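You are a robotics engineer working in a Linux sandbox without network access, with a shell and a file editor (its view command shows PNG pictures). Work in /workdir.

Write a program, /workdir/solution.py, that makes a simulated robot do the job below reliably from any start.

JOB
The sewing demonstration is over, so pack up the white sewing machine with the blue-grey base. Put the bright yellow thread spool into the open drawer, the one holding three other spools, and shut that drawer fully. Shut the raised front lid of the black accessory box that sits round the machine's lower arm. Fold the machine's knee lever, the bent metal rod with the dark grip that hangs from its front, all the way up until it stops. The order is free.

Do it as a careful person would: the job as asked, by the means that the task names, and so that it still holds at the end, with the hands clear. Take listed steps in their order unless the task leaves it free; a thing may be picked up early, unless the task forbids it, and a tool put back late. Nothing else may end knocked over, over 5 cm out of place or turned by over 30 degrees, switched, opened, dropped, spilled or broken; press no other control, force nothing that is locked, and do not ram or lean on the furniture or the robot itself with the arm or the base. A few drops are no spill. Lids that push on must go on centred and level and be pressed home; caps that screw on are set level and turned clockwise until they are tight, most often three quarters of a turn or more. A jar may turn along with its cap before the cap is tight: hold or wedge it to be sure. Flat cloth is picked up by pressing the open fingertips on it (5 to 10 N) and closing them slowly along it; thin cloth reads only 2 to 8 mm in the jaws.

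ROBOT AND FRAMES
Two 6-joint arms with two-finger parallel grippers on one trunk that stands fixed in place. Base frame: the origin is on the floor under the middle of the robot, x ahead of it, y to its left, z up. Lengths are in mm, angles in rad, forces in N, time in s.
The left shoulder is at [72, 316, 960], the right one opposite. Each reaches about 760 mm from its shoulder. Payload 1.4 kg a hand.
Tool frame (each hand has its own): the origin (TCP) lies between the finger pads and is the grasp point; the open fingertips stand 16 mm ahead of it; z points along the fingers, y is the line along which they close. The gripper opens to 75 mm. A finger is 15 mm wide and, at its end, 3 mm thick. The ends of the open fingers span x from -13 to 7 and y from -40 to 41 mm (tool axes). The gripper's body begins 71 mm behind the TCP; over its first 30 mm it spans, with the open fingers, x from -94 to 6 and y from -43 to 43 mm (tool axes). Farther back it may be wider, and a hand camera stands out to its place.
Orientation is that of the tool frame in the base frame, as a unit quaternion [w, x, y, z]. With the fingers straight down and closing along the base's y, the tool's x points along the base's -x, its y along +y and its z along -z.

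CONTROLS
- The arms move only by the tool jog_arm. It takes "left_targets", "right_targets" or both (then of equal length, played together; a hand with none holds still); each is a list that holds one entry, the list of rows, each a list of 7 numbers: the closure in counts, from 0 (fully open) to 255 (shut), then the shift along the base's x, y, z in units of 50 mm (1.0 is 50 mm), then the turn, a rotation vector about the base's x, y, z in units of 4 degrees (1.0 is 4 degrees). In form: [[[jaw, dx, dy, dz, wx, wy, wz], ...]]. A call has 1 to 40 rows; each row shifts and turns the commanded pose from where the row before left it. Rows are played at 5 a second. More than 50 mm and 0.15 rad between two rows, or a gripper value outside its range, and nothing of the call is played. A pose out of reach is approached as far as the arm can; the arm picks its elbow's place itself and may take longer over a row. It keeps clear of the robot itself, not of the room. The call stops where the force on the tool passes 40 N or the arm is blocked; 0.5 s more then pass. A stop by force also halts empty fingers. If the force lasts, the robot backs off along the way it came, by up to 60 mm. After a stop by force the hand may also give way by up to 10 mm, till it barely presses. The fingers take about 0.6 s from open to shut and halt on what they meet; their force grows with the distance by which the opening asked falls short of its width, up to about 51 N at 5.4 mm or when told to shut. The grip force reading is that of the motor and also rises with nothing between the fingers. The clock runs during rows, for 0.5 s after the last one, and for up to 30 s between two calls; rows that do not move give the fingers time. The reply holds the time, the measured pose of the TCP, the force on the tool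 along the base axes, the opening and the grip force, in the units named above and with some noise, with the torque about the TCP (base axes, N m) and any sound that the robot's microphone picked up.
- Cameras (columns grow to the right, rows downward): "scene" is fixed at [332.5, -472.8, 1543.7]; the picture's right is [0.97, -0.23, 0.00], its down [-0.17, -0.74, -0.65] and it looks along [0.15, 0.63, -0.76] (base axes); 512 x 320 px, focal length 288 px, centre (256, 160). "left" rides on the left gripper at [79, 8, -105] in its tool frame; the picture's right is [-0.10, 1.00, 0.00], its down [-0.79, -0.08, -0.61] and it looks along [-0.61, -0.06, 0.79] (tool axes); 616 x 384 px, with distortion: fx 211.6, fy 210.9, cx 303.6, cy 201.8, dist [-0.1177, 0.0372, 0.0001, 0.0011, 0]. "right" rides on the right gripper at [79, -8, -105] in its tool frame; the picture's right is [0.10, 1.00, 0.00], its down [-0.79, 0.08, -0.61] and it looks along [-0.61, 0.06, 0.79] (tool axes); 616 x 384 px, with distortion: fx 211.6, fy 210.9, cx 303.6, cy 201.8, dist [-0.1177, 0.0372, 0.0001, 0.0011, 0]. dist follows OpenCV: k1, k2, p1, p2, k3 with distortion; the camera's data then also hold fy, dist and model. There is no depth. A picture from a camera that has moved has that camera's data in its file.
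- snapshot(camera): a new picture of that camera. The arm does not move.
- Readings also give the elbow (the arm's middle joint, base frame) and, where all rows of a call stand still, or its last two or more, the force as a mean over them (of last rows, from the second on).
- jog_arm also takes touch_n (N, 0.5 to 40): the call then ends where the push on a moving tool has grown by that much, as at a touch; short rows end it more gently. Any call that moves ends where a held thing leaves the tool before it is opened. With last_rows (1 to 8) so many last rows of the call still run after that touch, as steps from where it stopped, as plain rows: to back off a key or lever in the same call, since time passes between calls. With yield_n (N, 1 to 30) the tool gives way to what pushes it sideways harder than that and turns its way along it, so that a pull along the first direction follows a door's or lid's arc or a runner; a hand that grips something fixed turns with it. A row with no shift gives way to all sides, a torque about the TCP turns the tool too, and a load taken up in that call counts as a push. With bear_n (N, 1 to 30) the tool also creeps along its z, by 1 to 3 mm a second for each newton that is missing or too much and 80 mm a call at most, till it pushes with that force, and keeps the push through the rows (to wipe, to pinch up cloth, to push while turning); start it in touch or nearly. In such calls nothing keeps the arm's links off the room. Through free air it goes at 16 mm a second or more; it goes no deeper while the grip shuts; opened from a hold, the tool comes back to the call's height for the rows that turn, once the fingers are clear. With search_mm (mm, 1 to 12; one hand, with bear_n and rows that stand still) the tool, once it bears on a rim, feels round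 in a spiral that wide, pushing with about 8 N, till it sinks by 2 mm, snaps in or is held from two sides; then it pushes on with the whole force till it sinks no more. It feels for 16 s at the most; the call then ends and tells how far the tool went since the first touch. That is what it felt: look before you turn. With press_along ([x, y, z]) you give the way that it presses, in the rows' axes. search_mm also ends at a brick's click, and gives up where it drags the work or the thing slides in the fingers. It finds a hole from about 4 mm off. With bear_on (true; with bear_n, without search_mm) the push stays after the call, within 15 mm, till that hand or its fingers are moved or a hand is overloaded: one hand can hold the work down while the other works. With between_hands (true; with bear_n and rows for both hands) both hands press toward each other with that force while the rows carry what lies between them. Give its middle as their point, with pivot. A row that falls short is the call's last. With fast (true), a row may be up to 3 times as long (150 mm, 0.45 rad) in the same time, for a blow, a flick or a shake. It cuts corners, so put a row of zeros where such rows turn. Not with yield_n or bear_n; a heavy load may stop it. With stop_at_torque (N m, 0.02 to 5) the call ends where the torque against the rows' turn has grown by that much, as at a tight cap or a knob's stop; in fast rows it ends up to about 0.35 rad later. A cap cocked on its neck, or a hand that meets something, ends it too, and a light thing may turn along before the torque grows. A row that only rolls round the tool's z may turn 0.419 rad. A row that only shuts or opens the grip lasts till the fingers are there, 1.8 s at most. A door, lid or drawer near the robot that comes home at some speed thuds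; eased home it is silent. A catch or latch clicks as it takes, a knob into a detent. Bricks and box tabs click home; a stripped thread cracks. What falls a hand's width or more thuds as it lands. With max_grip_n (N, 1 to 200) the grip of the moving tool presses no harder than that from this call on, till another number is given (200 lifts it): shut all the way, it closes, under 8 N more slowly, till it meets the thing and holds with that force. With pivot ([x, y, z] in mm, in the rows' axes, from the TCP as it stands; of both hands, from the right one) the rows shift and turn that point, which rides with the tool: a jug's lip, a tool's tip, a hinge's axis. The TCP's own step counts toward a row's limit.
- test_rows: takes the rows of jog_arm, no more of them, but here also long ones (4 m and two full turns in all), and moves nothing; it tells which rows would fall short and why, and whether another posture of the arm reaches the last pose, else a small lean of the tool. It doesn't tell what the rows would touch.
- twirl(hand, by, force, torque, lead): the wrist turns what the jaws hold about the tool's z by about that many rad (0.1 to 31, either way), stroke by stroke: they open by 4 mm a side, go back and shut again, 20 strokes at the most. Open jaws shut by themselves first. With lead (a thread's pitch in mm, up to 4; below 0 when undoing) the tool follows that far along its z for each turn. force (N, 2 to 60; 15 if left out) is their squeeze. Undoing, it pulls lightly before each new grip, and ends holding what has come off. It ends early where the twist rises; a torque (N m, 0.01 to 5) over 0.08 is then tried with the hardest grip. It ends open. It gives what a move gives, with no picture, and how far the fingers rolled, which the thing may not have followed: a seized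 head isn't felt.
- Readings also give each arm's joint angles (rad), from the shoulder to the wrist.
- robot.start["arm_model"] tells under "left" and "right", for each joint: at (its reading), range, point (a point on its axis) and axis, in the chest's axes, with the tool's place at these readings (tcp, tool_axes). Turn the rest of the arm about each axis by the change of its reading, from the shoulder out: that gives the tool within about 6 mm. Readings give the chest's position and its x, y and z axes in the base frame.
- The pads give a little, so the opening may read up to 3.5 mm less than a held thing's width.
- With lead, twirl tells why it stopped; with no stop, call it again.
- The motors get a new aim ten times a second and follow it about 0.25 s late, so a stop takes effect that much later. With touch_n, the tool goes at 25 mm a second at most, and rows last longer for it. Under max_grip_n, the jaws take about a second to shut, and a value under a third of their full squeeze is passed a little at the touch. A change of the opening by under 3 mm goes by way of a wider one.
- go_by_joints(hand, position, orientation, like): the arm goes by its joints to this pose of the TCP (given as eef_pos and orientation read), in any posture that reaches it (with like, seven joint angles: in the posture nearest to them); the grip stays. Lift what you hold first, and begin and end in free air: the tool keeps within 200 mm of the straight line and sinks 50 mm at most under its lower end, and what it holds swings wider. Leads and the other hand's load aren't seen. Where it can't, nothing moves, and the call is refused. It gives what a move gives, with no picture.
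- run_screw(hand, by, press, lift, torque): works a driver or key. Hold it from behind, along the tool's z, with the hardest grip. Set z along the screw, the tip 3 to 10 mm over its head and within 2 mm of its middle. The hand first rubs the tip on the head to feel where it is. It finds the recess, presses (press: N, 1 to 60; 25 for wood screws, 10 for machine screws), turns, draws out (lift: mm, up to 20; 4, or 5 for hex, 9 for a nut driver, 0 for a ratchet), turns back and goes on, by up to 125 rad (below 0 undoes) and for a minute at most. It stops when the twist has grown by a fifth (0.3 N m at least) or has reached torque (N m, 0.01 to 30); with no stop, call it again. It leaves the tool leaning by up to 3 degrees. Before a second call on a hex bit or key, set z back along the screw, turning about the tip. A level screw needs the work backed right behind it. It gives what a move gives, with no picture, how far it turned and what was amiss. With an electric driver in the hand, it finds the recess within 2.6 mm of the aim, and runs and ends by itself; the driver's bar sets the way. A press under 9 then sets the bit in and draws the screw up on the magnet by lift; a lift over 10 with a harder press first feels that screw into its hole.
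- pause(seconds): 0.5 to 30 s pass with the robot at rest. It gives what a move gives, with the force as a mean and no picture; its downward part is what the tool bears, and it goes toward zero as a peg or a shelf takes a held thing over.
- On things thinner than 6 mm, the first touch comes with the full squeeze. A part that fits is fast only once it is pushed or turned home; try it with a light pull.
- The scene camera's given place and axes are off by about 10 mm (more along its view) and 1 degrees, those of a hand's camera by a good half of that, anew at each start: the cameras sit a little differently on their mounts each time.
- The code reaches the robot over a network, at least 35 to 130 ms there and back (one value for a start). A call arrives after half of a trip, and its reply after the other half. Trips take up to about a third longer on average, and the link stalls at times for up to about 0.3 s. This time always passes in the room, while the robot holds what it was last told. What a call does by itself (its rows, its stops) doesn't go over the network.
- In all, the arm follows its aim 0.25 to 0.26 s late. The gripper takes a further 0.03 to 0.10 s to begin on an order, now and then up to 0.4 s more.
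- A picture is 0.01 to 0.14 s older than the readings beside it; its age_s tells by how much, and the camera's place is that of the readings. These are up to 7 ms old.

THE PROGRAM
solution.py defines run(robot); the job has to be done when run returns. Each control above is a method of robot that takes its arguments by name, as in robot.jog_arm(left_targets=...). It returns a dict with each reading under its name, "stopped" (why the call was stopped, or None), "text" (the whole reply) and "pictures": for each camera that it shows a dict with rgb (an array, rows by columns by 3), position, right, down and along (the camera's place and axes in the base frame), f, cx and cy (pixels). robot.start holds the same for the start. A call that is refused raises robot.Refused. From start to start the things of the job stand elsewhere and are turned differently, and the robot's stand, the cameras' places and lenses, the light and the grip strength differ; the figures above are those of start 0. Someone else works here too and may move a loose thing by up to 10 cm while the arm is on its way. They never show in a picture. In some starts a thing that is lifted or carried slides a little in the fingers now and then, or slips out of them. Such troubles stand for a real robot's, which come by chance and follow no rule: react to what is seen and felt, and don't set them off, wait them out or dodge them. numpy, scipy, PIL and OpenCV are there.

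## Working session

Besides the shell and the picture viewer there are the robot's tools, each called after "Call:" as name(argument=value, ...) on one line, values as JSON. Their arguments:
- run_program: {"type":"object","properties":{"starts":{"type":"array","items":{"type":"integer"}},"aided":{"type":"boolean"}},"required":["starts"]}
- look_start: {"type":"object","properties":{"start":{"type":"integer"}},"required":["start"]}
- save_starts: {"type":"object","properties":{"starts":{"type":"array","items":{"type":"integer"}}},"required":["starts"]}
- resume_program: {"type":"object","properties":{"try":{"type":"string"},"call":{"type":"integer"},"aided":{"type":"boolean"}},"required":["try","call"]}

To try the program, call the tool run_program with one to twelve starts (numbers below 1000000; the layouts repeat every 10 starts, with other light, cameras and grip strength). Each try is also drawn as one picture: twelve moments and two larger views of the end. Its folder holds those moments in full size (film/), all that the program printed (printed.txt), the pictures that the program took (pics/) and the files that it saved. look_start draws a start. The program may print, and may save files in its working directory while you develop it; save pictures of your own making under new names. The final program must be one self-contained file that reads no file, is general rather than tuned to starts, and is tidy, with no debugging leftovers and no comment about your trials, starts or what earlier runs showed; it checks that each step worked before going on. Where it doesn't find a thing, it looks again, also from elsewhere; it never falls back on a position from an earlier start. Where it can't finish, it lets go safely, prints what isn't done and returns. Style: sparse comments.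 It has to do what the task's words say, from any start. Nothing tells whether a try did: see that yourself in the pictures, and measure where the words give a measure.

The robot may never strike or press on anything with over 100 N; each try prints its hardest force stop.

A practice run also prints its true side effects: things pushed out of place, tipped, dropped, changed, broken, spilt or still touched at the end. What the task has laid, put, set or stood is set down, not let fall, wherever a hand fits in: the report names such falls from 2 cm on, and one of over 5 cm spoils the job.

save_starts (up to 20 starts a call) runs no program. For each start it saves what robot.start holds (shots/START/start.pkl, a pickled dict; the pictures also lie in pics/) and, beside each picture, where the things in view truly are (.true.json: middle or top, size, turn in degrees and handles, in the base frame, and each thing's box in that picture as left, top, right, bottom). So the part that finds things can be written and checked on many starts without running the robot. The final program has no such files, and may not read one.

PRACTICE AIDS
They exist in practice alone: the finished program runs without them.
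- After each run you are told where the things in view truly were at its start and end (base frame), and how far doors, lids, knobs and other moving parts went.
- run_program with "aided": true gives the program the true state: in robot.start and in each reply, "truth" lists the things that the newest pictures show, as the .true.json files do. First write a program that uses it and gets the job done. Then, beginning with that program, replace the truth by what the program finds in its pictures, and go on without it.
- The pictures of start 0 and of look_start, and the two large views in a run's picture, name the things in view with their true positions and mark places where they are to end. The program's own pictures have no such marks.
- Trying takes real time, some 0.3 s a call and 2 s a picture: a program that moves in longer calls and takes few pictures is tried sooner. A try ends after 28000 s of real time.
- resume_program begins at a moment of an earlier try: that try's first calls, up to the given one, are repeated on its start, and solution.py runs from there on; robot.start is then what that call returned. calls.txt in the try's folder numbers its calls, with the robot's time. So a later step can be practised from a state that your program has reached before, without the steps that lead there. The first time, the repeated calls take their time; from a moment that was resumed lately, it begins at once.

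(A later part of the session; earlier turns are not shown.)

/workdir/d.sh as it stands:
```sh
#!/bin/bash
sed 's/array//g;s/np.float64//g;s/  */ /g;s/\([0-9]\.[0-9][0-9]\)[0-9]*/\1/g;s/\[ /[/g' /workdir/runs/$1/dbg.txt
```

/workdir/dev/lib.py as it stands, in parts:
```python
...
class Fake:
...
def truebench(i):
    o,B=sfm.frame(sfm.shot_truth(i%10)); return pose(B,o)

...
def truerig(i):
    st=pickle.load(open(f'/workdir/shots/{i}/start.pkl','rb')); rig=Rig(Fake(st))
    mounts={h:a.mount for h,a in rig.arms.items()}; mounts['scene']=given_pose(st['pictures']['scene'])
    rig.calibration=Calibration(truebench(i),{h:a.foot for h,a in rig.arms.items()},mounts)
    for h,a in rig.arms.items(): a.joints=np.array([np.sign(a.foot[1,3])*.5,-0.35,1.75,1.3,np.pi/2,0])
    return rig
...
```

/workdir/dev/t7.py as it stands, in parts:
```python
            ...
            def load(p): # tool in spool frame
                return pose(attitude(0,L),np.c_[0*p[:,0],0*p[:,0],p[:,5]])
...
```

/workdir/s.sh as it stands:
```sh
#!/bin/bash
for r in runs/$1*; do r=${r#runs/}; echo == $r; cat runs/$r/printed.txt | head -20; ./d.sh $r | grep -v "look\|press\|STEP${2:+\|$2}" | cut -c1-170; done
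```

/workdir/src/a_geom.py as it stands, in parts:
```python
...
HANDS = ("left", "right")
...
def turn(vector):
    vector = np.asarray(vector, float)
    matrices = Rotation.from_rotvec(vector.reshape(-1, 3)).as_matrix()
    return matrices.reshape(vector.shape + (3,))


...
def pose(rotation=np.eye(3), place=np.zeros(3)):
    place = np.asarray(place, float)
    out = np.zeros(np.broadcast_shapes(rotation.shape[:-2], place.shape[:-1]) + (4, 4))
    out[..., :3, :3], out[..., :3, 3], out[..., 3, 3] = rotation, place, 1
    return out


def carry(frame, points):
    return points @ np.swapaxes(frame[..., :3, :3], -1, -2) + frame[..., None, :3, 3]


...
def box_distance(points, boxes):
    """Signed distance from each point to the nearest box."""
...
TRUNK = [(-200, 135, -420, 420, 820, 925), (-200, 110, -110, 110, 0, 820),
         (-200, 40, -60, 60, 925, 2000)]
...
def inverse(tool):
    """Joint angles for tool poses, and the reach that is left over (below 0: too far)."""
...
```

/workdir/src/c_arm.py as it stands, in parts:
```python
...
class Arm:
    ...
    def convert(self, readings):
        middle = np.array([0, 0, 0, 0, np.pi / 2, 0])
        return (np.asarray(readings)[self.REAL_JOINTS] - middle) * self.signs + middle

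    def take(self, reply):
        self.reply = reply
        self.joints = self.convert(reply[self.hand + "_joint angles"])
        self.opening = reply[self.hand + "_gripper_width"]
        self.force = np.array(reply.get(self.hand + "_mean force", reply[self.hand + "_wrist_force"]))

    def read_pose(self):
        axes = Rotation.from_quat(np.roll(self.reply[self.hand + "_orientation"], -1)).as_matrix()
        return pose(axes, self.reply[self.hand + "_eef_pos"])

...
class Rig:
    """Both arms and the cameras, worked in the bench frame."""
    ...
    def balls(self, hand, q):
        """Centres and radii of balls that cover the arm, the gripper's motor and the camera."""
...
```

Call:
run_program(starts=[5,2,4])

```text
start 5: the program ran to its end; ended at 692 s after 350 calls; force stops 0; side effects: none; picture: runs/011_start5/film.png
truly, at the start (base frame, mm): thread spool middle [753.0, 12.0, 833.0], turned -90.0 degrees; notions drawer top [720.0, -219.0, 634.0], turned -90.0 degrees; notions drawer middle [716.0, -219.0, 665.0], slid to 150.0 (shut 0.0, open 270.0); accessory box front lid middle [777.0, -199.0, 875.0], turned to 100.0 degrees (shut 0.0, open 100.0); folding knee lever arm middle [751.0, -422.0, 851.0], turned to -0.0 degrees (shut 0.0, open 80.0); knee lever middle [606.0, -422.0, 657.0], turned to -0.0 degrees (shut 0.0, open 12.0); pencil middle [620.0, -230.0, 638.0], turned -87.0 degrees; tape measure middle [670.0, -130.0, 667.0], turned -80.0 degrees; button thread spool middle [710.0, -262.0, 656.0], turned -90.0 degrees; button thread spool middle [700.0, -210.0, 656.0], turned -90.0 degrees; blind stitch box middle [784.0, 355.0, 912.0], turned -90.0 degrees; blind stitch box lid middle [784.0, 355.0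, 917.0], turned -90.0 degrees; buttonhole kit box lid middle [782.0, 387.0, 864.0], turned -90.0 degrees; button thread spool middle [720.0, -314.0, 656.0], turned -90.0 degrees; buttonhole kit box middle [782.0, 387.0, 859.0], turned -90.0 degrees; full bobbin middle [804.0, -209.0, 836.0], turned -90.0 degrees
truly, at the end (base frame, mm): thread spool middle [900.0, -184.0, 659.0], turned -36.0 degrees; notions drawer top [870.0, -219.0, 634.0], turned -90.0 degrees; notions drawer middle [866.0, -219.0, 665.0], slid to -0.0 (shut 0.0, open 270.0); accessory box front lid middle [806.0, -198.0, 863.0], turned to -0.0 degrees (shut 0.0, open 100.0); folding knee lever arm middle [787.0, -421.0, 893.0], turned to 80.0 degrees (shut 0.0, open 80.0); knee lever middle [571.0, -420.0, 1001.0], turned to -0.0 degrees (shut 0.0, open 12.0)
truly, parts that move: notions drawer slides from 0 (shut) to 270 (open) mm: 150 at the start, -0 to 238.5 on the way, -0 at the end; accessory box front lid turns from 0 (shut) to 100 (open) degrees: 100 at the start, -0 to 100 on the way, -0 at the end; folding knee lever arm turns from 0 (shut) to 80 (open) degrees: -0 at the start, -0 to 80 on the way, 80 at the end; knee lever turns from 0 (shut) to 12 (open) degrees: -0 at the start, -0 to -0 on the way, -0 at the end; stitch width slider slides from 0 (shut) to 62 (open) mm: 0 at the start, 0 to 0 on the way, 0 at the end; stitch length lever turns from 0 (shut) to 56 (open) degrees: 0 at the start, 0 to 0.1 on the way, 0.1 at the end; hand wheel turns from 0 (shut) to 360 (open) degrees: 0 at the start, 0 to 0 on the way, 0 at the end; clutch knob turns from 0 (shut) to 60 (open) degrees: 0 at the start, 0 to 0 on the way, 0 at the end
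Not done: making room in the drawer (the drawer has not come far enough).
Not done: putting the spool into the drawer (the spool is out of reach).

start 2: the program ran to its end; ended at 434 s after 227 calls; force stops 0; side effects: none; picture: runs/011_start2/film.png
truly, at the start (base frame, mm): thread spool middle [699.0, 173.0, 833.0], turned 154.0 degrees; notions drawer top [670.0, 31.0, 634.0], turned -90.0 degrees; notions drawer middle [666.0, 31.0, 665.0], slid to 150.0 (shut 0.0, open 270.0); accessory box front lid middle [727.0, 51.0, 875.0], turned to 100.0 degrees (shut 0.0, open 100.0); folding knee lever arm middle [701.0, -172.0, 851.0], turned to -0.0 degrees (shut 0.0, open 80.0); knee lever middle [556.0, -172.0, 657.0], turned to -0.0 degrees (shut 0.0, open 12.0); leather strap middle [580.0, -565.0, 801.0], turned -86.0 degrees; repair ticket middle [734.0, -385.0, 801.0], its own corners [[682.0, -353.0, 800.0], [687.0, -423.0, 800.0], [787.0, -416.0, 800.0], [782.0, -346.0, 800.0]], 100% lying open; tape measure middle [620.0, 120.0, 667.0], turned -80.0 degrees; leather strap middle [575.0, -625.0, 801.0], turned -95.0 degrees; leather offcut middle [795.0, 215.0, 812.0], turned -90.0 degrees; pencil middle [570.0, 20.0, 638.0], turned -87.0 degrees; leather patch middle [796.0, 213.0, 809.0], turned -90.0 degrees; full bobbin middle [754.0, 91.0, 835.0], turned -90.0 degrees; full bobbin middle [710.0, -578.0, 809.0], turned -90.0 degrees; button thread spool middle [670.0, -64.0, 656.0], turned -90.0 degrees
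truly, at the end (base frame, mm): thread spool middle [621.0, 57.0, 659.0], turned -153.0 degrees; notions drawer top [583.0, 31.0, 634.0], turned -90.0 degrees; notions drawer middle [579.0, 31.0, 665.0], slid to 237.0 (shut 0.0, open 270.0); accessory box front lid middle [754.0, 51.0, 863.0], turned to -0.0 degrees (shut 0.0, open 100.0); folding knee lever arm middle [701.0, -172.0, 851.0], turned to -0.0 degrees (shut 0.0, open 80.0)
truly, parts that move: notions drawer slides from 0 (shut) to 270 (open) mm: 150 at the start, 150 to 237 on the way, 237 at the end; accessory box front lid turns from 0 (shut) to 100 (open) degrees: 100 at the start, -0 to 100 on the way, -0 at the end; folding knee lever arm turns from 0 (shut) to 80 (open) degrees: -0 at the start, -0 to -0 on the way, -0 at the end; knee lever turns from 0 (shut) to 12 (open) degrees: -0 at the start, -0 to -0 on the way, -0 at the end; clutch knob turns from 0 (shut) to 60 (open) degrees: 0 at the start, 0 to 0 on the way, 0 at the end; hand wheel turns from 0 (shut) to 360 (open) degrees: 0 at the start, 0 to 0 on the way, 0 at the end; stitch length lever turns from 0 (shut) to 56 (open) degrees: 0 at the start, 0 to 0 on the way, 0 at the end; stitch width slider slides from 0 (shut) to 62 (open) mm: 0 at the start, 0 to 0 on the way, 0 at the end
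Not done: making room in the drawer (the drawer has not come far enough).
Not done: shutting the drawer (row 1 steps farther than a row can; nothing moved).
Not done: folding the knee lever (neither hand gets there).

start 4: the program ran to its end; ended at 470 s after 214 calls; force stops 0; side effects: none; picture: runs/011_start4/film.png
truly, at the start (base frame, mm): thread spool middle [556.0, 130.0, 833.0], turned 55.0 degrees; notions drawer top [593.0, 71.0, 634.0], turned -45.0 degrees; notions drawer middle [590.0, 68.0, 665.0], slid to 150.0 (shut 0.0, open 270.0); accessory box front lid middle [619.0, 126.0, 875.0], turned to 100.0 degrees (shut 0.0, open 100.0); folding knee lever arm middle [758.0, -51.0, 851.0], turned to -0.0 degrees (shut 0.0, open 80.0); safety glasses middle [460.0, 423.0, 818.0], turned -142.0 degrees; leather offcut middle [552.0, 290.0, 812.0], turned -45.0 degrees; lamp holder middle [387.0, 518.0, 850.0], turned -45.0 degrees; blind stitch box lid middle [233.0, 523.0, 917.0], turned -45.0 degrees; leather patch middle [554.0, 289.0, 809.0], turned -45.0 degrees; buttonhole kit box lid middle [209.0, 544.0, 864.0], turned -45.0 degrees; socket holder middle [538.0, 518.0, 812.0], turned -45.0 degrees; wrench socket middle [541.0, 550.0, 824.0], turned -45.0 degrees; tape measure middle [495.0, 99.0, 667.0], turned -35.0 degrees; presser foot middle [659.0, 219.0, 918.0], slid to -0.0 (shut 0.0, open 12.0); wrench socket middle [553.0, 562.0, 824.0], turned -45.0 degrees
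truly, at the end (base frame, mm): notions drawer middle [696.0, 175.0, 665.0], slid to -0.0 (shut 0.0, open 270.0); accessory box front lid middle [641.0, 145.0, 863.0], turned to -0.0 degrees (shut 0.0, open 100.0); folding knee lever arm middle [783.0, -25.0, 893.0], turned to 80.0 degrees (shut 0.0, open 80.0); blind stitch box lid middle [233.0, 523.0, 917.0], turned -45.0 degrees; buttonhole kit box lid middle [209.0, 544.0, 864.0], turned -45.0 degrees; lamp holder middle [387.0, 518.0, 850.0], turned -45.0 degrees; safety glasses middle [460.0, 423.0, 818.0], turned -142.0 degrees; divided tub middle [74.0, 711.0, 872.0], turned -45.0 degrees; sealed foot pack middle [441.0, 679.0, 891.0], turned -45.0 degrees; clamp lamp shade middle [510.0, 344.0, 1264.0], turned to 0.0 degrees (shut -30.0, open 30.0); wrench socket middle [495.0, 503.0, 824.0], turned -45.0 degrees; small parts bag middle [276.0, 774.0, 880.0]; open polythene bag middle [461.0, 697.0, 890.0]; wrench socket middle [523.0, 475.0, 824.0], turned -45.0 degrees; wrench socket middle [521.0, 501.0, 824.0], turned -45.0 degrees; wrench socket middle [518.0, 527.0, 824.0], turned -45.0 degrees
truly, parts that move: notions drawer slides from 0 (shut) to 270 (open) mm: 150 at the start, -0 to 241.4 on the way, -0 at the end; accessory box front lid turns from 0 (shut) to 100 (open) degrees: 100 at the start, -0 to 100 on the way, -0 at the end; folding knee lever arm turns from 0 (shut) to 80 (open) degrees: -0 at the start, -0 to 80 on the way, 80 at the end; presser foot slides from 0 (shut) to 12 (open) mm: -0 at the start, -0 to -0 on the way, -0 at the end; knee lever turns from 0 (shut) to 12 (open) degrees: -0 at the start, -0 to -0 on the way, -0 at the end; stitch width slider slides from 0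 (shut) to 62 (open) mm: 0 at the start, 0 to 0 on the way, 0 at the end; bobbin cover lid turns from 0 (shut) to 110 (open) degrees: -0 at the start, -0 to -0 on the way, -0 at the end; stitch length lever turns from 0 (shut) to 56 (open) degrees: 0 at the start, 0 to 0.1 on the way, 0.1 at the end
Not done: making room in the drawer (the drawer has not come far enough).
```

```bash
cd /workdir && ./s.sh 011 "lid \|heard"
```

```text
== 011_start2
Not done: making room in the drawer (the drawer has not come far enough).
Not done: shutting the drawer (row 1 steps farther than a row can; nothing moved).
Not done: folding the knee lever (neither hand gets there).
5 hand left {'left': (([0. , -90. , 37.3]), (11.99)), 'right': (([-21.7, 71.4, 33. ]), (10.17))}
37 drawer shift -79.0 0.35 0.24
37 FAILED the drawer has not come far enough
41 hand left {'left': (([0.2, -90. , 33.7]), (11.99)), 'right': (([0. , 90. , 40.8]), (11.99))}
56 drawer shift -85.0 0.36 0.25
56 FAILED the drawer has not come far enough
60 hand left {'left': (([0. , -90. , 24.3]), (11.99)), 'right': (([0.1, 90. , 28.7]), (11.99))}
76 drawer shift -87.0 0.38 0.23
76 FAILED the drawer has not come far enough
80 setting left [-32. -33.4 0.2 56.1 0.4 -0.1] 6.55 tilt 6.05
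80 setting right [-62. 42.1 54.3 57.3 -5.2 -0.3] 9.40 tilt 8.43
81 found [28.8 141.3 833.3] [0. 0. 1.]
81 grasp left [-13.2 46.5 0. ] 10.02
81 grasp right [35.7 91.1 8. ] -93.07
81 grasp left [-12.3 46.6 0. ] 10.02
84 sight [25.6 142.8 835.4] [0. 0. 1.] 12.57
91 sight [28.1 142.4 833.9] [0. 0. 1.] 0.25
98 sight [29.1 142.2 833.5] [0. 0. 1.] 0.07
107 hold [1.9 -0.3 -0.9] 30.5 4.85 1.24 
107 setting left [-51.7 24. 31.4 53.8 -13.2 -0.2] 7.83 tilt 12.48
110 hold [1.8 -0.9 0.2] 30.5 0.43 1.13 
112 lower [-85.1 24.4 870.4] [-0.4 -0. 0.6] [2.9 -1.6 -0.9] 30.5
115 lower [-80.1 24.4 837.9] [0.8 0.2 -0.5] [0. -1.1 -0.2] 30.5
120 lower [-75.1 24.4 805.4] [-0.6 -1.7 -0.9] [-0.6 0.5 -2.9] 30.5
125 lower [-70.1 24.4 772.9] [1.1 -1. 2.6] [0.5 0.3 0.1] 30.5
130 lower [-65.1 24.4 740.4] [-2. 0.4 -2.9] [-4.8 4. 0.9] 30.5
135 lower [-60.1 24.4 707.9] [-3.6 4.3 -8.9] [4.7 -4.2 -2.5] 30.5
138 lower [-55.1 24.4 687.4] [-0.2 0.7 -0.6] [-4.3 3. 2.7] 30.5
141 lower [-55.1 24.4 674.4] [0.3 0.1 -0.2] [-1.5 0.5 2.3] 30.5
146 left at [-51.3 24. 661. ] None
146 end 0.0 0.0
148 found [-48.9 26.6 658.7] [0. 0. 1.]
148 hand left {'left': (([57.8, 674.1, -0. , 75.8, 4.9]), (20.35)), 'right': (([-103.6, 682.5, 0.2, 76. , 5.7]), (19.33))}
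149 !! 277.0 None {'left hand out of reach, approached as far as the arm can': "row 24 (row 24: the arm would meet the robot's body; short by 8.0 mm and 0.05 rad)"}
152 !! 279.1 None {'left hand out of reach, approached as far as the arm can': "row 1 (row 1: the arm would meet the robot's body; short by 4.0 mm and 0.01 rad)"}
152 FAILED row 1 steps farther than a row can; nothing moved
153 !! 279.9 None {'left hand out of reach, approached as far as the arm can': "row 1 (row 1: the arm would meet the robot's body; short by 12.0 mm and 0.0 rad)"}
156 !! 284.5 None {'left hand out of reach, approached as far as the arm can': "row 2 (row 2: the arm would meet the robot's body; short by 5.0 mm and 0.01 rad)"}
158 drawer shift -50.0 0.18 0.18
162 drawer shift -87.0 0.33 0.19
164 hand left {'left': (([47.4, 683.6, -0.7, 76.6, 6.5]), (20.33)), 'right': (([-109.8, 676.8, -0.1, 75.7, 6. ]), (19.19))}
165 !! 307.3 None {'left hand out of reach, approached as far as the arm can': "row 24 (row 24: the arm would meet the robot's body; short by 5.0 mm and 0.03 rad)"}
168 !! 309.3 None {'left hand out of reach, approached as far as the arm can': "row 1 (row 1: the arm would meet the robot's body; short by 5.0 mm and 0.03 rad)"}
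168 FAILED row 1 steps farther than a row can; nothing moved
169 !! 310.1 None {'left hand out of reach, approached as far as the arm can': "row 1 (row 1: the arm would meet the robot's body; short by 11.0 mm and 0.01 rad)"}
172 !! 314.6 None {'left hand out of reach, approached as far as the arm can': "row 2 (row 2: the arm would meet the robot's body; short by 17.0 mm and 0.07 rad)", 'the l
174 drawer shift -95.0 0.21 0.17
177 hand left {'left': (([50.2, 680.9, -0.1, 75.6, 9.6]), (20.02)), 'right': (([-99.9, 684.5, 0.7, 76.2, 10.6]), (18.87))}
178 !! 331.2 None {'left hand out of reach, approached as far as the arm can': "row 23 (row 23: the arm would meet the robot's body; short by 5.0 mm and 0.01 rad)"}
181 !! 333.4 None {'left hand out of reach, approached as far as the arm can': "row 2 (row 2: the arm would meet the robot's body; short by 4.0 mm and 0.01 rad)"}
181 FAILED row 1 steps farther than a row can; nothing moved
182 !! 334.2 None {'left hand out of reach, approached as far as the arm can': "row 1 (row 1: the arm would meet the robot's body; short by 12.0 mm and 0.01 rad)"}
185 !! 340.4 None {'left hand out of reach, approached as far as the arm can': "row 10 (row 10: the arm would meet the robot's body; short by 11.0 mm and 0.03 rad)"}
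186 hand left {'left': (([-13. , 76.2]), (11.63)), 'right': (([19.9, 80. ]), (-33.64))}
208 hand right {'left': (([0.5, -38.9, -39.8, 92. , 30. ]), (-52.12)), 'right': (([1. , 14.9, 6.5, 64.9, 26.8]), (-14.67))}
208 FAILED neither hand gets there
212 hand right {'left': (([0.5, -35.1, -39.6, 98.4, 30. ]), (-50.75)), 'right': (([0.8, 18. , 27.5, 64. , 30. ]), (-14.37))}
212 FAILED neither hand gets there
216 hand right {'left': (([0.5, -35.5, -39.7, 98.2, 30. ]), (-50.88)), 'right': (([0.3, 32.7, 39.8, 90.1, 30. ]), (-11.24))}
216 FAILED neither hand gets there
220 hand right {'left': (([0.5, -35.1, -39.8, 98.2, 30. ]), (-50.48)), 'right': (([0.3, 36.5, 35.1, 90.3, 30. ]), (-11.67))}
220 FAILED neither hand gets there
224 cpu 38.30
== 011_start4
Not done: making room in the drawer (the drawer has not come far enough).
5 hand left {'left': (([-0. , -90. , 24.7]), (11.99)), 'right': (([-0. , -77.7, 32.6]), (11.07))}
29 drawer shift -90.0 0.45 0.21
29 FAILED the drawer has not come far enough
33 hand left {'left': (([-0., -90., 19.]), (11.99)), 'right': (([-0. , -80.3, 0. ]), (11.99))}
50 drawer shift -91.0 0.44 0.22
50 FAILED the drawer has not come far enough
54 hand left {'left': (([-0.1, -90. , 18.3]), (11.99)), 'right': (([0., 62., 0.]), (11.99))}
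73 drawer shift -91.0 0.41 0.17
73 FAILED the drawer has not come far enough
77 setting left [-52.7 -49.2 -25.8 55.9 2.2 -0.1] 8.16 tilt 6.11
77 setting right [-60.5 29.9 39.7 54.1 -8.2 -0.2] 10.80 tilt 7.68
78 found [14.5 68.1 833. ] [0. 0. 1.]
78 grasp left [-5.4 30.5 0. ] 11.06
78 grasp right [-3.9 44.7 0. ] 10.22
78 grasp left [-5.5 30.2 0.2] 11.00
81 sight [14.5 67.9 834.1] [0. 0. 1.] 9.00
84 sight [14.9 68. 833.6] [0. 0. 1.] 4.86
88 sight [14.5 67. 834. ] [0. 0. 1.] 3.31
97 hold [-3.3 0.8 -4.6] 30.9 7.30 3.76 
97 setting left [-58.2 92.7 -72.5 26.3 22.1 -0.2] 10.94 tilt 10.70
100 hold [-18.9 5.4 1.7] 30.9 10.12 9.99 SLID
100 setting left [-61.9 72.6 -69.1 18.7 24.5 -0.2] 12.25 tilt 9.36
103 hold [-4.9 3.7 -3.8] 30.9 4.91 2.36 
105 lower [-105.7 68.6 873.6] [-0.3 0.4 -1.3] [3.9 -2. -0.9] 30.9
107 lower [-98.8 68.6 841.1] [-1.2 0.6 0.4] [-0.1 -0.8 1.8] 30.9
112 lower [-91.9 68.6 808.6] [-0.8 -1.7 -0.4] [3.4 -1.1 -0.2] 30.9
116 lower [-85. 68.6 776.1] [0.3 0.5 -1.2] [3. -1.7 -0.8] 30.9
120 lower [-78.1 68.6 743.6] [-0.3 -0.8 0. ] [2.3 -1.1 -0.1] 30.9
122 lower [-71.2 68.6 711.1] [-1. -0.4 0.5] [-3. 2.1 1.5] 30.9
127 lower [-64.3 68.6 690.6] [-2.8 6.3 -4.2] [-1. 1.1 -1. ] 30.9
131 lower [-64.3 68.6 677.6] [-0.6 -0.4 0. ] [0.7 -0.1 -1.1] 30.9
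136 left at [-62.5 72.2 660.5] None
136 end 0.34 0.61
137 hand right {'left': (([46.3, 684.4, -22.1, 76.8, 15. ]), (7.51)), 'right': (([-63.8, 676.8, 0.6, 75.6, 8.8]), (19.78))}
162 drawer gap 0.25
166 drawer shift 152.0 0.52 0.19
167 hand left {'left': (([-4. , 58.3]), (19.63)), 'right': (([0., 68.]), (19.34))}
187 hand right {'left': (([0.2, -86.7, -10.5, 83.5, 30. ]), (9.56)), 'right': (([0.9, -59.9, -0. , 70.6, 18.9]), (14.51))}
190 lever angle 0.25 0.31 0.14
195 rod 20.5
213 lever angle 80.5 0.36 0.12
214 cpu 42.77
== 011_start5
Not done: making room in the drawer (the drawer has not come far enough).
Not done: putting the spool into the drawer (the spool is out of reach).
5 hand right {'left': (([40. , -41.7, 45. ]), (-187.28)), 'right': (([0.2, 63.7, 33.1]), (10.05))}
36 drawer shift -74.0 0.44 0.25
36 FAILED the drawer has not come far enough
40 hand right {'left': (([40., -47., 45.]), (-26.79)), 'right': (([0. , -94.1, 0. ]), (11.99))}
55 drawer shift -84.0 0.40 0.20
55 FAILED the drawer has not come far enough
59 hand right {'left': (([40. , -53.2, 45. ]), (-2.68)), 'right': (([0. , 87.6, 0. ]), (11.99))}
78 drawer shift -88.0 0.39 0.18
78 FAILED the drawer has not come far enough
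82 setting left [-62.6 110. -53.3 71. 8.7 -0.2] -11.05 tilt 22.26
82 setting right [-60.3 35.3 44.5 55.6 -7.8 -0.2] 11.05 tilt 8.31
83 found [33. 230. 833.1] [0. 0. 1.]
83 grasp left [-24.5 72.2 0. ] 7.47
83 grasp right [24. 82. 0.] 6.49
83 grasp right [23.5 82. 0. ] 6.48
86 sight [38.6 235.9 837.7] [0. 0. 1.] 0.90
86 grasp right [23.7 87.9 0. ] 5.36
89 sight [41.7 237.5 841.2] [0. 0. 1.] 5.06
93 sight [48.1 241.3 848. ] [0. 0. 1.] 11.17
96 FAILED the spool is not where it was
100 setting left [-63. 109.6 -31.5 66.7 -12.6 0. ] -10.44 tilt 19.77
100 setting right [-59. 28. 37.6 56.7 -4.7 0. ] 11.04 tilt 7.65
101 found [33.1 230.1 832.9] [0. 0. 1.]
101 grasp left [-23.3 72.1 0. ] 7.49
101 grasp right [23.7 82. 0. ] 6.47
101 grasp right [23.6 82.1 0. ] 6.48
104 sight [35.8 234.4 835.5] [0. 0. 1.] 0.90
108 sight [36.5 233.8 837.4] [0. 0. 1.] 3.26
113 FAILED the spool is not where it was
117 setting left [-63. 109.7 -53.7 71.4 6.3 0.1] -10.79 tilt 22.03
117 setting right [-62.2 36.1 45.5 56. -6.1 -0.1] 11.53 tilt 7.72
118 found [33.1 230.1 832.9] [0. 0. 1.]
118 grasp left [-23.1 72. 0. ] 7.49
118 grasp right [23.8 82.1 0. ] 6.48
118 grasp right [23.8 82.2 0. ] 6.48
121 sight [39.2 235.8 837.9] [0. 0. 1.] 0.97
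121 grasp right [24.7 87.6 0.4] 5.23
124 sight [38.9 232.3 838.3] [0. 0. 1.] 3.46
128 sight [42.9 233.9 841.8] [0. 0. 1.] 16.37
135 FAILED the spool is not where it was
139 setting left [-62.1 109.9 -32.8 66.6 -9.9 -0.3] -10.40 tilt 18.55
139 setting right [-59.5 39.1 47.8 54.3 -10.6 0. ] 10.76 tilt 9.39
140 found [33.3 230. 832.8] [0. 0. 1.]
140 grasp left [-23.5 72.1 0. ] 7.49
140 grasp right [23.8 82.3 0. ] 6.46
140 grasp right [23.3 82.3 0. ] 6.46
143 sight [38.9 235.5 839.2] [0. 0. 1.] 1.47
143 grasp right [24. 87.6 0. ] 5.39
146 sight [36. 232.4 836.5] [0. 0. 1.] 3.15
153 sight [43.7 235.3 843.7] [0. 0. 1.] 18.07
160 FAILED the spool is not where it was
164 setting left [-63. 110. -53.7 70.6 7.3 -0.2] -10.22 tilt 21.51
164 setting right [-60.6 22.1 31.9 54.6 -4.6 -0. ] 10.47 tilt 5.88
165 found [33.2 229.9 833. ] [0. 0. 1.]
165 grasp left [-23.3 72. 0. ] 7.49
165 grasp right [23.8 82.2 0. ] 6.47
165 grasp right [23.7 82.2 0. ] 6.47
168 sight [38.6 236. 837.4] [0. 0. 1.] 1.16
168 grasp right [24. 87.5 0. ] 5.35
171 sight [39.9 235.6 839.8] [0. 0. 1.] 4.11
178 sight [42. 235.2 842.4] [0. 0. 1.] 19.70
185 sight [47.6 239.5 847.3] [0. 0. 1.] 58.68
194 hold [5.3 1.3 -5.8] 28.9 16.84 7.00 SLID
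194 setting right [-51.3 10.8 58.2 76.4 1.4 -0.1] -13.03 tilt 15.43
194 setting right [21. -88.4 -9.2 91.9 0.5 -0.3] 13.99 tilt 0.02
197 hold [-6.5 6. -4.8] 28.9 4.48 7.26 SLID
197 setting right [-60.3 26.9 42.9 58.2 -5.8 -0. ] -8.79 tilt 27.67
197 setting right [21. -81. 37. 86.4 -1.2 -0.3] 13.69 tilt 2.03
200 hold unseen 68.50 28.9
204 lower [19.9 -77.9 864.6] [0.2 -0.5 -0.4] [4.4 -2.3 -1.4] 28.9
209 lower [25.4 -77.9 856.6] [-0.8 1.5 -4. ] [0.8 -1.2 -1.8] 28.9
214 lower [25.4 -77.9 843.6] [1.7 -1.2 4.8] [0.1 0.3 3.2] 28.9
219 left at [22.9 -82.2 837.4] (([18.7, -84.4, 833.5]), ([0., 0., 1.]))
219 grasp left [-42.3 92.3 8. ] -385.18
219 grasp right [-0.7 50.2 0. ] 9.67
219 grasp right [-0.2 50.3 0. ] 9.66
222 sight [17.9 -83.8 833.8] [0. 0. 1.] 0.08
227 sight [17.9 -84. 833.6] [0. 0. 1.] 0.08
234 sight [18.9 -83.6 833.1] [0. 0. 1.] 0.66
243 hold [1. -0.3 -0.4] 30.2 2.23 0.81 
243 setting right [-60.2 29.8 39.7 56.6 -5.2 -0.2] 11.23 tilt 7.53
246 hold [-0. -0.3 -0.6] 30.2 0.44 0.98 
249 lower [-92.3 30. 869.1] [0.7 0.8 0.3] [3.6 -0.2 -2.9] 30.2
251 lower [-87.1 30. 836.6] [0.3 0.2 0.9] [-4.3 0.1 1.1] 30.2
256 lower [-82. 30. 804.1] [-0.1 -0.5 -0.4] [0.6 -0.7 0.9] 30.2
258 lower [-76.8 30. 771.6] [0.3 0.5 -0.1] [-4.7 0. 1.2] 30.2
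261 lower [-71.7 30. 739.1] [-0.9 -0. -0.8] [-7.4 1. 3.1] 30.2
264 lower [-66.6 30. 706.6] [1.1 0.3 -0.6] [1.1 0.7 -2.4] 30.2
269 lower [-61.4 30. 686.1] [-1.8 0.8 -1.6] [-2. 1.2 -1.8] 30.2
271 lower [-61.4 30. 673.1] [0.1 0.8 0.4] [0.2 0.3 2.6] 30.2
276 left at [-60. 30.6 660.4] None
276 end 0.0 0.0
278 found [396.4 -249.2 816.4] [0.8 0.5 -0.1]
278 grasp left [-37.9 93.6 8. ] -1582.91
278 grasp right [-8.8 92.3 8. ] -903.28
278 grasp right [-8.8 92.3 8. ] -903.28
278 FAILED the spool is out of reach
282 setting left [-60.6 110. -53.8 70.6 7.7 -0.1] -10.27 tilt 21.66
282 setting right [-60. 39.7 48.1 57. -7.5 -0.2] 11.20 tilt 9.25
282 grasp left [-38.1 93.6 8. ] -1582.91
282 grasp right [-8.8 92.3 8. ] -903.28
282 grasp right [-8.8 92.3 8. ] -903.28
282 FAILED the spool is out of reach
286 hand right {'left': (([120. , 685. , -32.5, 79.5, 12.8]), (-123.75)), 'right': (([17.3, 680. , -0.3, 75.5, 14.4]), (20.19))}
299 drawer gap -0.68
303 drawer shift 152.0 0.47 0.19
304 hand right {'left': (([-35.1, 80. ]), (-523.28)), 'right': (([-0. , 72.6]), (19.12))}
326 hand right {'left': (([0.5, -53.8, -35.8, 90.7, 30. ]), (-646.20)), 'right': (([1. , -61.7, -0.3, 82.7, 9.7]), (14.77))}
329 lever angle 0.25 0.31 0.11
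334 rod 20.5
349 lever angle 79.25 0.34 0.13
350 cpu 63.55
```

```bash
cd /workdir/dev; cat > t21.py <<'E'
from lib import *
def show(run,h,ns):
  st,log=pickle.load(open('/workdir/runs/'+run+'/log.pkl','rb'))
  rig=Rig(Fake(st)); a=rig.arms[h]; n=0; C=a.command.copy()
  for e in log:
    if e[0]=='note': continue
    n+=1
    if e[0]=='go_by_joints' and e[1]['hand']==h:
        C=pose(Rotation.from_quat(np.roll(e[1]['orientation'],-1)).as_matrix(),e[1]['position'])
    if e[0]=='jog_arm' and h+'_targets' in e[1]:
        for r in e[1][h+'_targets'][0]:
            C=pose(turn(np.radians(4*np.array(r[4:])))@C[:3,:3],C[:3,3]+50*np.array(r[1:4]))
        a.take(e[2]); q,sp=inverse(np.linalg.inv(a.foot)@C)
        if n in ns: print(n,len(e[1][h+'_targets'][0]),'read',np.degrees(a.joints),'aim-read',np.degrees(q-a.joints),a.read_pose()[:3,3], e[2][h+'_elbow'] if len(ns)<3 else '')
        if e[2]['stopped'] or 'out of reach' in e[2]['text']: C=a.read_pose()
if __name__=='__main__':
  show('011_start2','left',range(126,139)); show('011_start4','left',range(123,129)); show('011_start2','left',[149,152]); show('011_start2','left',[165,178]); show('008_start2','left',[169])
E
python t21.py | sed 's/  */ /g'
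```

```text
126 6 read [-33.4 73.8 52.3 25.4 41.9 -63.9] aim-read [ 0.3 1.4 -1.8 -0. 0.2 0.6] [608.4 55.2 740.2] 
127 2 read [-33.3 74.6 50.9 25.9 41.8 -63.4] aim-read [ 0.2 1.3 -1.4 0.5 -0.4 0.3] [609.8 55.2 739.1] 
128 3 read [-33.3 74.5 52.9 25.5 41.7 -63.5] aim-read [ 0.2 1.4 -1.5 0.9 -0.4 -0.5] [603. 60.4 729.5] 
129 3 read [-33.2 74.6 52.5 25.5 41.8 -63.7] aim-read [ 0.1 1.3 -2.7 0.9 -0.5 -0.3] [604.7 60.1 730.8] 
130 2 read [-33.4 74.7 51.5 25.7 41.7 -63.7] aim-read [-0.1 1.2 -2. 0.7 -0.4 0.3] [607.2 56. 734.9] 
131 6 read [-33. 79.9 47.3 24. 42. -63.2] aim-read [ 0.2 1.4 -1.8 -0.1 0. 0.1] [614.3 56.8 708.6] 
132 2 read [-33. 80.8 45.7 24.9 41.9 -63.1] aim-read [ 0.2 1.3 -1.2 0. -0.4 0. ] [615.2 56.5 707.1] 
133 3 read [-32.9 80.6 47.8 23.2 41.9 -63.1] aim-read [ 0. 1.5 -1.4 0.9 -0.4 -0.5] [611.4 59.2 699.7] 
134 3 read [-33.2 81.4 45.7 25. 41.9 -63.7] aim-read [-0.1 0.7 -0.7 -0. -0.4 -0.1] [611.8 55.9 700.9] 
135 3 read [-32.9 81. 47.6 23.3 41.9 -63.2] aim-read [ 0. -0.5 -1.2 0.7 -0.5 0.1] [610.7 59.6 696.6] 
136 7 read [-32.8 85.6 40.3 25.6 42. -63. ] aim-read [ 0.1 1. -0.8 -0. 0.1 0.2] [618.6 55.4 687.9] 
137 2 read [-32.8 85.7 40.1 24.8 42. -62.9] aim-read [ 0.1 1.2 -0.8 -0.2 0.1 0.1] [621.3 54.6 688.5] 
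138 2 read [-32.7 86. 40.2 24.9 42.1 -62.9] aim-read [ 0. 1.2 -0.9 0.6 -0. 0.1] [619.2 56.2 684.1] 
123 5 read [-29.2 60.2 82.3 16.3 90. 17.8] aim-read [ 0.2 0.8 -1.2 0.5 0.1 0.4] [497.4 71.6 694.3] 
124 2 read [-29.4 60.8 81.1 17.3 89.9 17.9] aim-read [-0.1 0.5 -0.6 0.4 0.2 0.3] [498.4 68.6 694.1] 
125 2 read [-29.5 60.7 81.8 17.4 89.9 18. ] aim-read [-0. -0.5 0.2 0.3 0.4 0.2] [493.4 71. 691.1] 
126 3 read [-29.2 60.7 81.4 16.9 90.1 17.6] aim-read [ 0.1 -0.6 -0.2 -0.1 0.3 -0. ] [498.4 70.3 693.3] 
127 3 read [-29.5 60.6 82.5 17.3 89.8 17.9] aim-read [-0. -0.7 -0.5 0.4 -0.2 0.2] [490.2 72.9 689.2] 
128 4 read [-29.2 62.5 80.8 15.6 90.1 17.6] aim-read [ 0.2 0.4 -0.1 -0.4 0.3 0.2] [499.5 69.5 681.8] 
149 27 read [-46.6 65.7 136.8 -78. 44.8 -19.9] aim-read [-3.1 3.1 -0.4 -7.1 -2.3 -0.9] [389. 109.1 670.8] [238.8, 110.2, 1070.9]
152 40 read [-46.7 65.8 136.7 -78.5 44.5 -20. ] aim-read [ 18.8 14.9 -51.1 21.2 17.8 13.3] [390. 107.7 672.5] [237.4, 109.5, 1069.7]
165 27 read [-48.4 62.1 137. -73.2 44.5 -21.3] aim-read [-2.2 3.2 0.1 -6.7 -1.9 -0.5] [385.4 95.5 680.7] [225.1, 111.4, 1083.5]
178 26 read [-48.6 58.9 138.2 -66.6 45.3 -25.3] aim-read [-2.2 2.7 0.2 -5.6 -1.3 -0.6] [377.3 96.9 681.1] [221.4, 115.4, 1096.2]
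169 21 read [-39.7 73.8 120.8 -83.9 50.3 -10.9] aim-read [ 0.2 0.4 0.5 -0.4 -0.1 0.3] [468.5 90.3 667.5] [269.5, 125.8, 1032.6]
```

```bash
cd /workdir/dev; python - <<'E'
from lib import *
rig=truerig(2); a=rig.arms['left']
for q in ([-46.6,65.7,136.8,-78,44.8,-19.9],[-48.4,62.1,137,-73.2,44.5,-21.3],[-48.6,58.9,138.2,-66.6,45.3,-25.3],[-39.7,73.8,120.8,-83.9,50.3,-10.9]):
    c,r=rig.balls('left',np.radians(q)); c=carry(truebench(2),c); print(c[[0,1,2,4]].round().tolist(), (box_distance(c,TRUNK)-r)[:10])
best=[]
for run in glob.glob('../runs/0*'):
    try: st,log=pickle.load(open(run+'/log.pkl','rb'))
    except Exception: continue
    for e in log:
        if e[0]=='jog_arm' and 'out of reach' not in e[2]['text']:
            for h in HANDS:
                q=rig.arms[h].convert(e[2][h+'_joint angles']); c,r=rig.balls(h,q); c=carry(truebench(2),c); d=box_distance(c,TRUNK)-r
                best.append((round(float(d.min())),int(d.argmin()),run[-10:],h,tuple(c[d.argmin()].round().tolist())))
for b in sorted(set(best))[:60:6]: print(b)
for b in [b for b in sorted(set(best)) if b[1]!=3][:5]: print(b)
E
```

```text
[[255.0, 94.0, 778.0], [274.0, 74.0, 819.0], [213.0, 138.0, 820.0], [219.0, 132.0, 882.0]] [ 87.   94.2  32.8  37.2  29.4  38.   72.2 117.7 133.1 118.2]
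[[252.0, 83.0, 789.0], [272.0, 61.0, 830.0], [213.0, 128.0, 833.0], [217.0, 124.0, 895.0]] [ 81.4  92.   32.7  43.3  26.6  36.7  76.2 124.2 127.2 112.4]
[[250.0, 84.0, 797.0], [272.0, 60.0, 835.0], [213.0, 126.0, 845.0], [216.0, 124.0, 908.0]] [ 77.6  91.8  33.1  49.3  25.5  39.7  83.2 131.  122.4 108. ]
[[321.0, 83.0, 756.0], [335.0, 72.0, 802.0], [268.0, 128.0, 782.0], [268.0, 127.0, 845.0]] [156.8 155.3  93.1  26.5  78.4  79.1  87.4 113.9 203.  188.1]
(10, 3, '008_start2', 'left', (195.0, 230.0, 952.0))
(12, 3, '008_start2', 'left', (195.0, 229.0, 956.0))
(13, 3, '008_start2', 'right', (198.0, -236.0, 952.0))
(14, 3, '006_start5', 'left', (164.0, 193.0, 988.0))
(15, 3, '006_start5', 'left', (164.0, 193.0, 988.0))
(15, 3, '011_start5', 'right', (205.0, -296.0, 918.0))
(16, 3, '008_start2', 'left', (188.0, 218.0, 973.0))
(16, 3, '011_start4', 'right', (202.0, -247.0, 950.0))
(17, 2, '006_start0', 'left', (197.0, 191.0, 930.0))
(17, 3, '011_start5', 'right', (199.0, -239.0, 958.0))
(13, 2, '006_start0', 'left', (193.0, 178.0, 921.0))
(14, 2, '006_start0', 'left', (194.0, 178.0, 921.0))
(14, 2, '006_start0', 'left', (194.0, 179.0, 921.0))
(14, 2, '006_start0', 'left', (194.0, 180.0, 918.0))
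(16, 2, '006_start0', 'left', (196.0, 192.0, 929.0))
```

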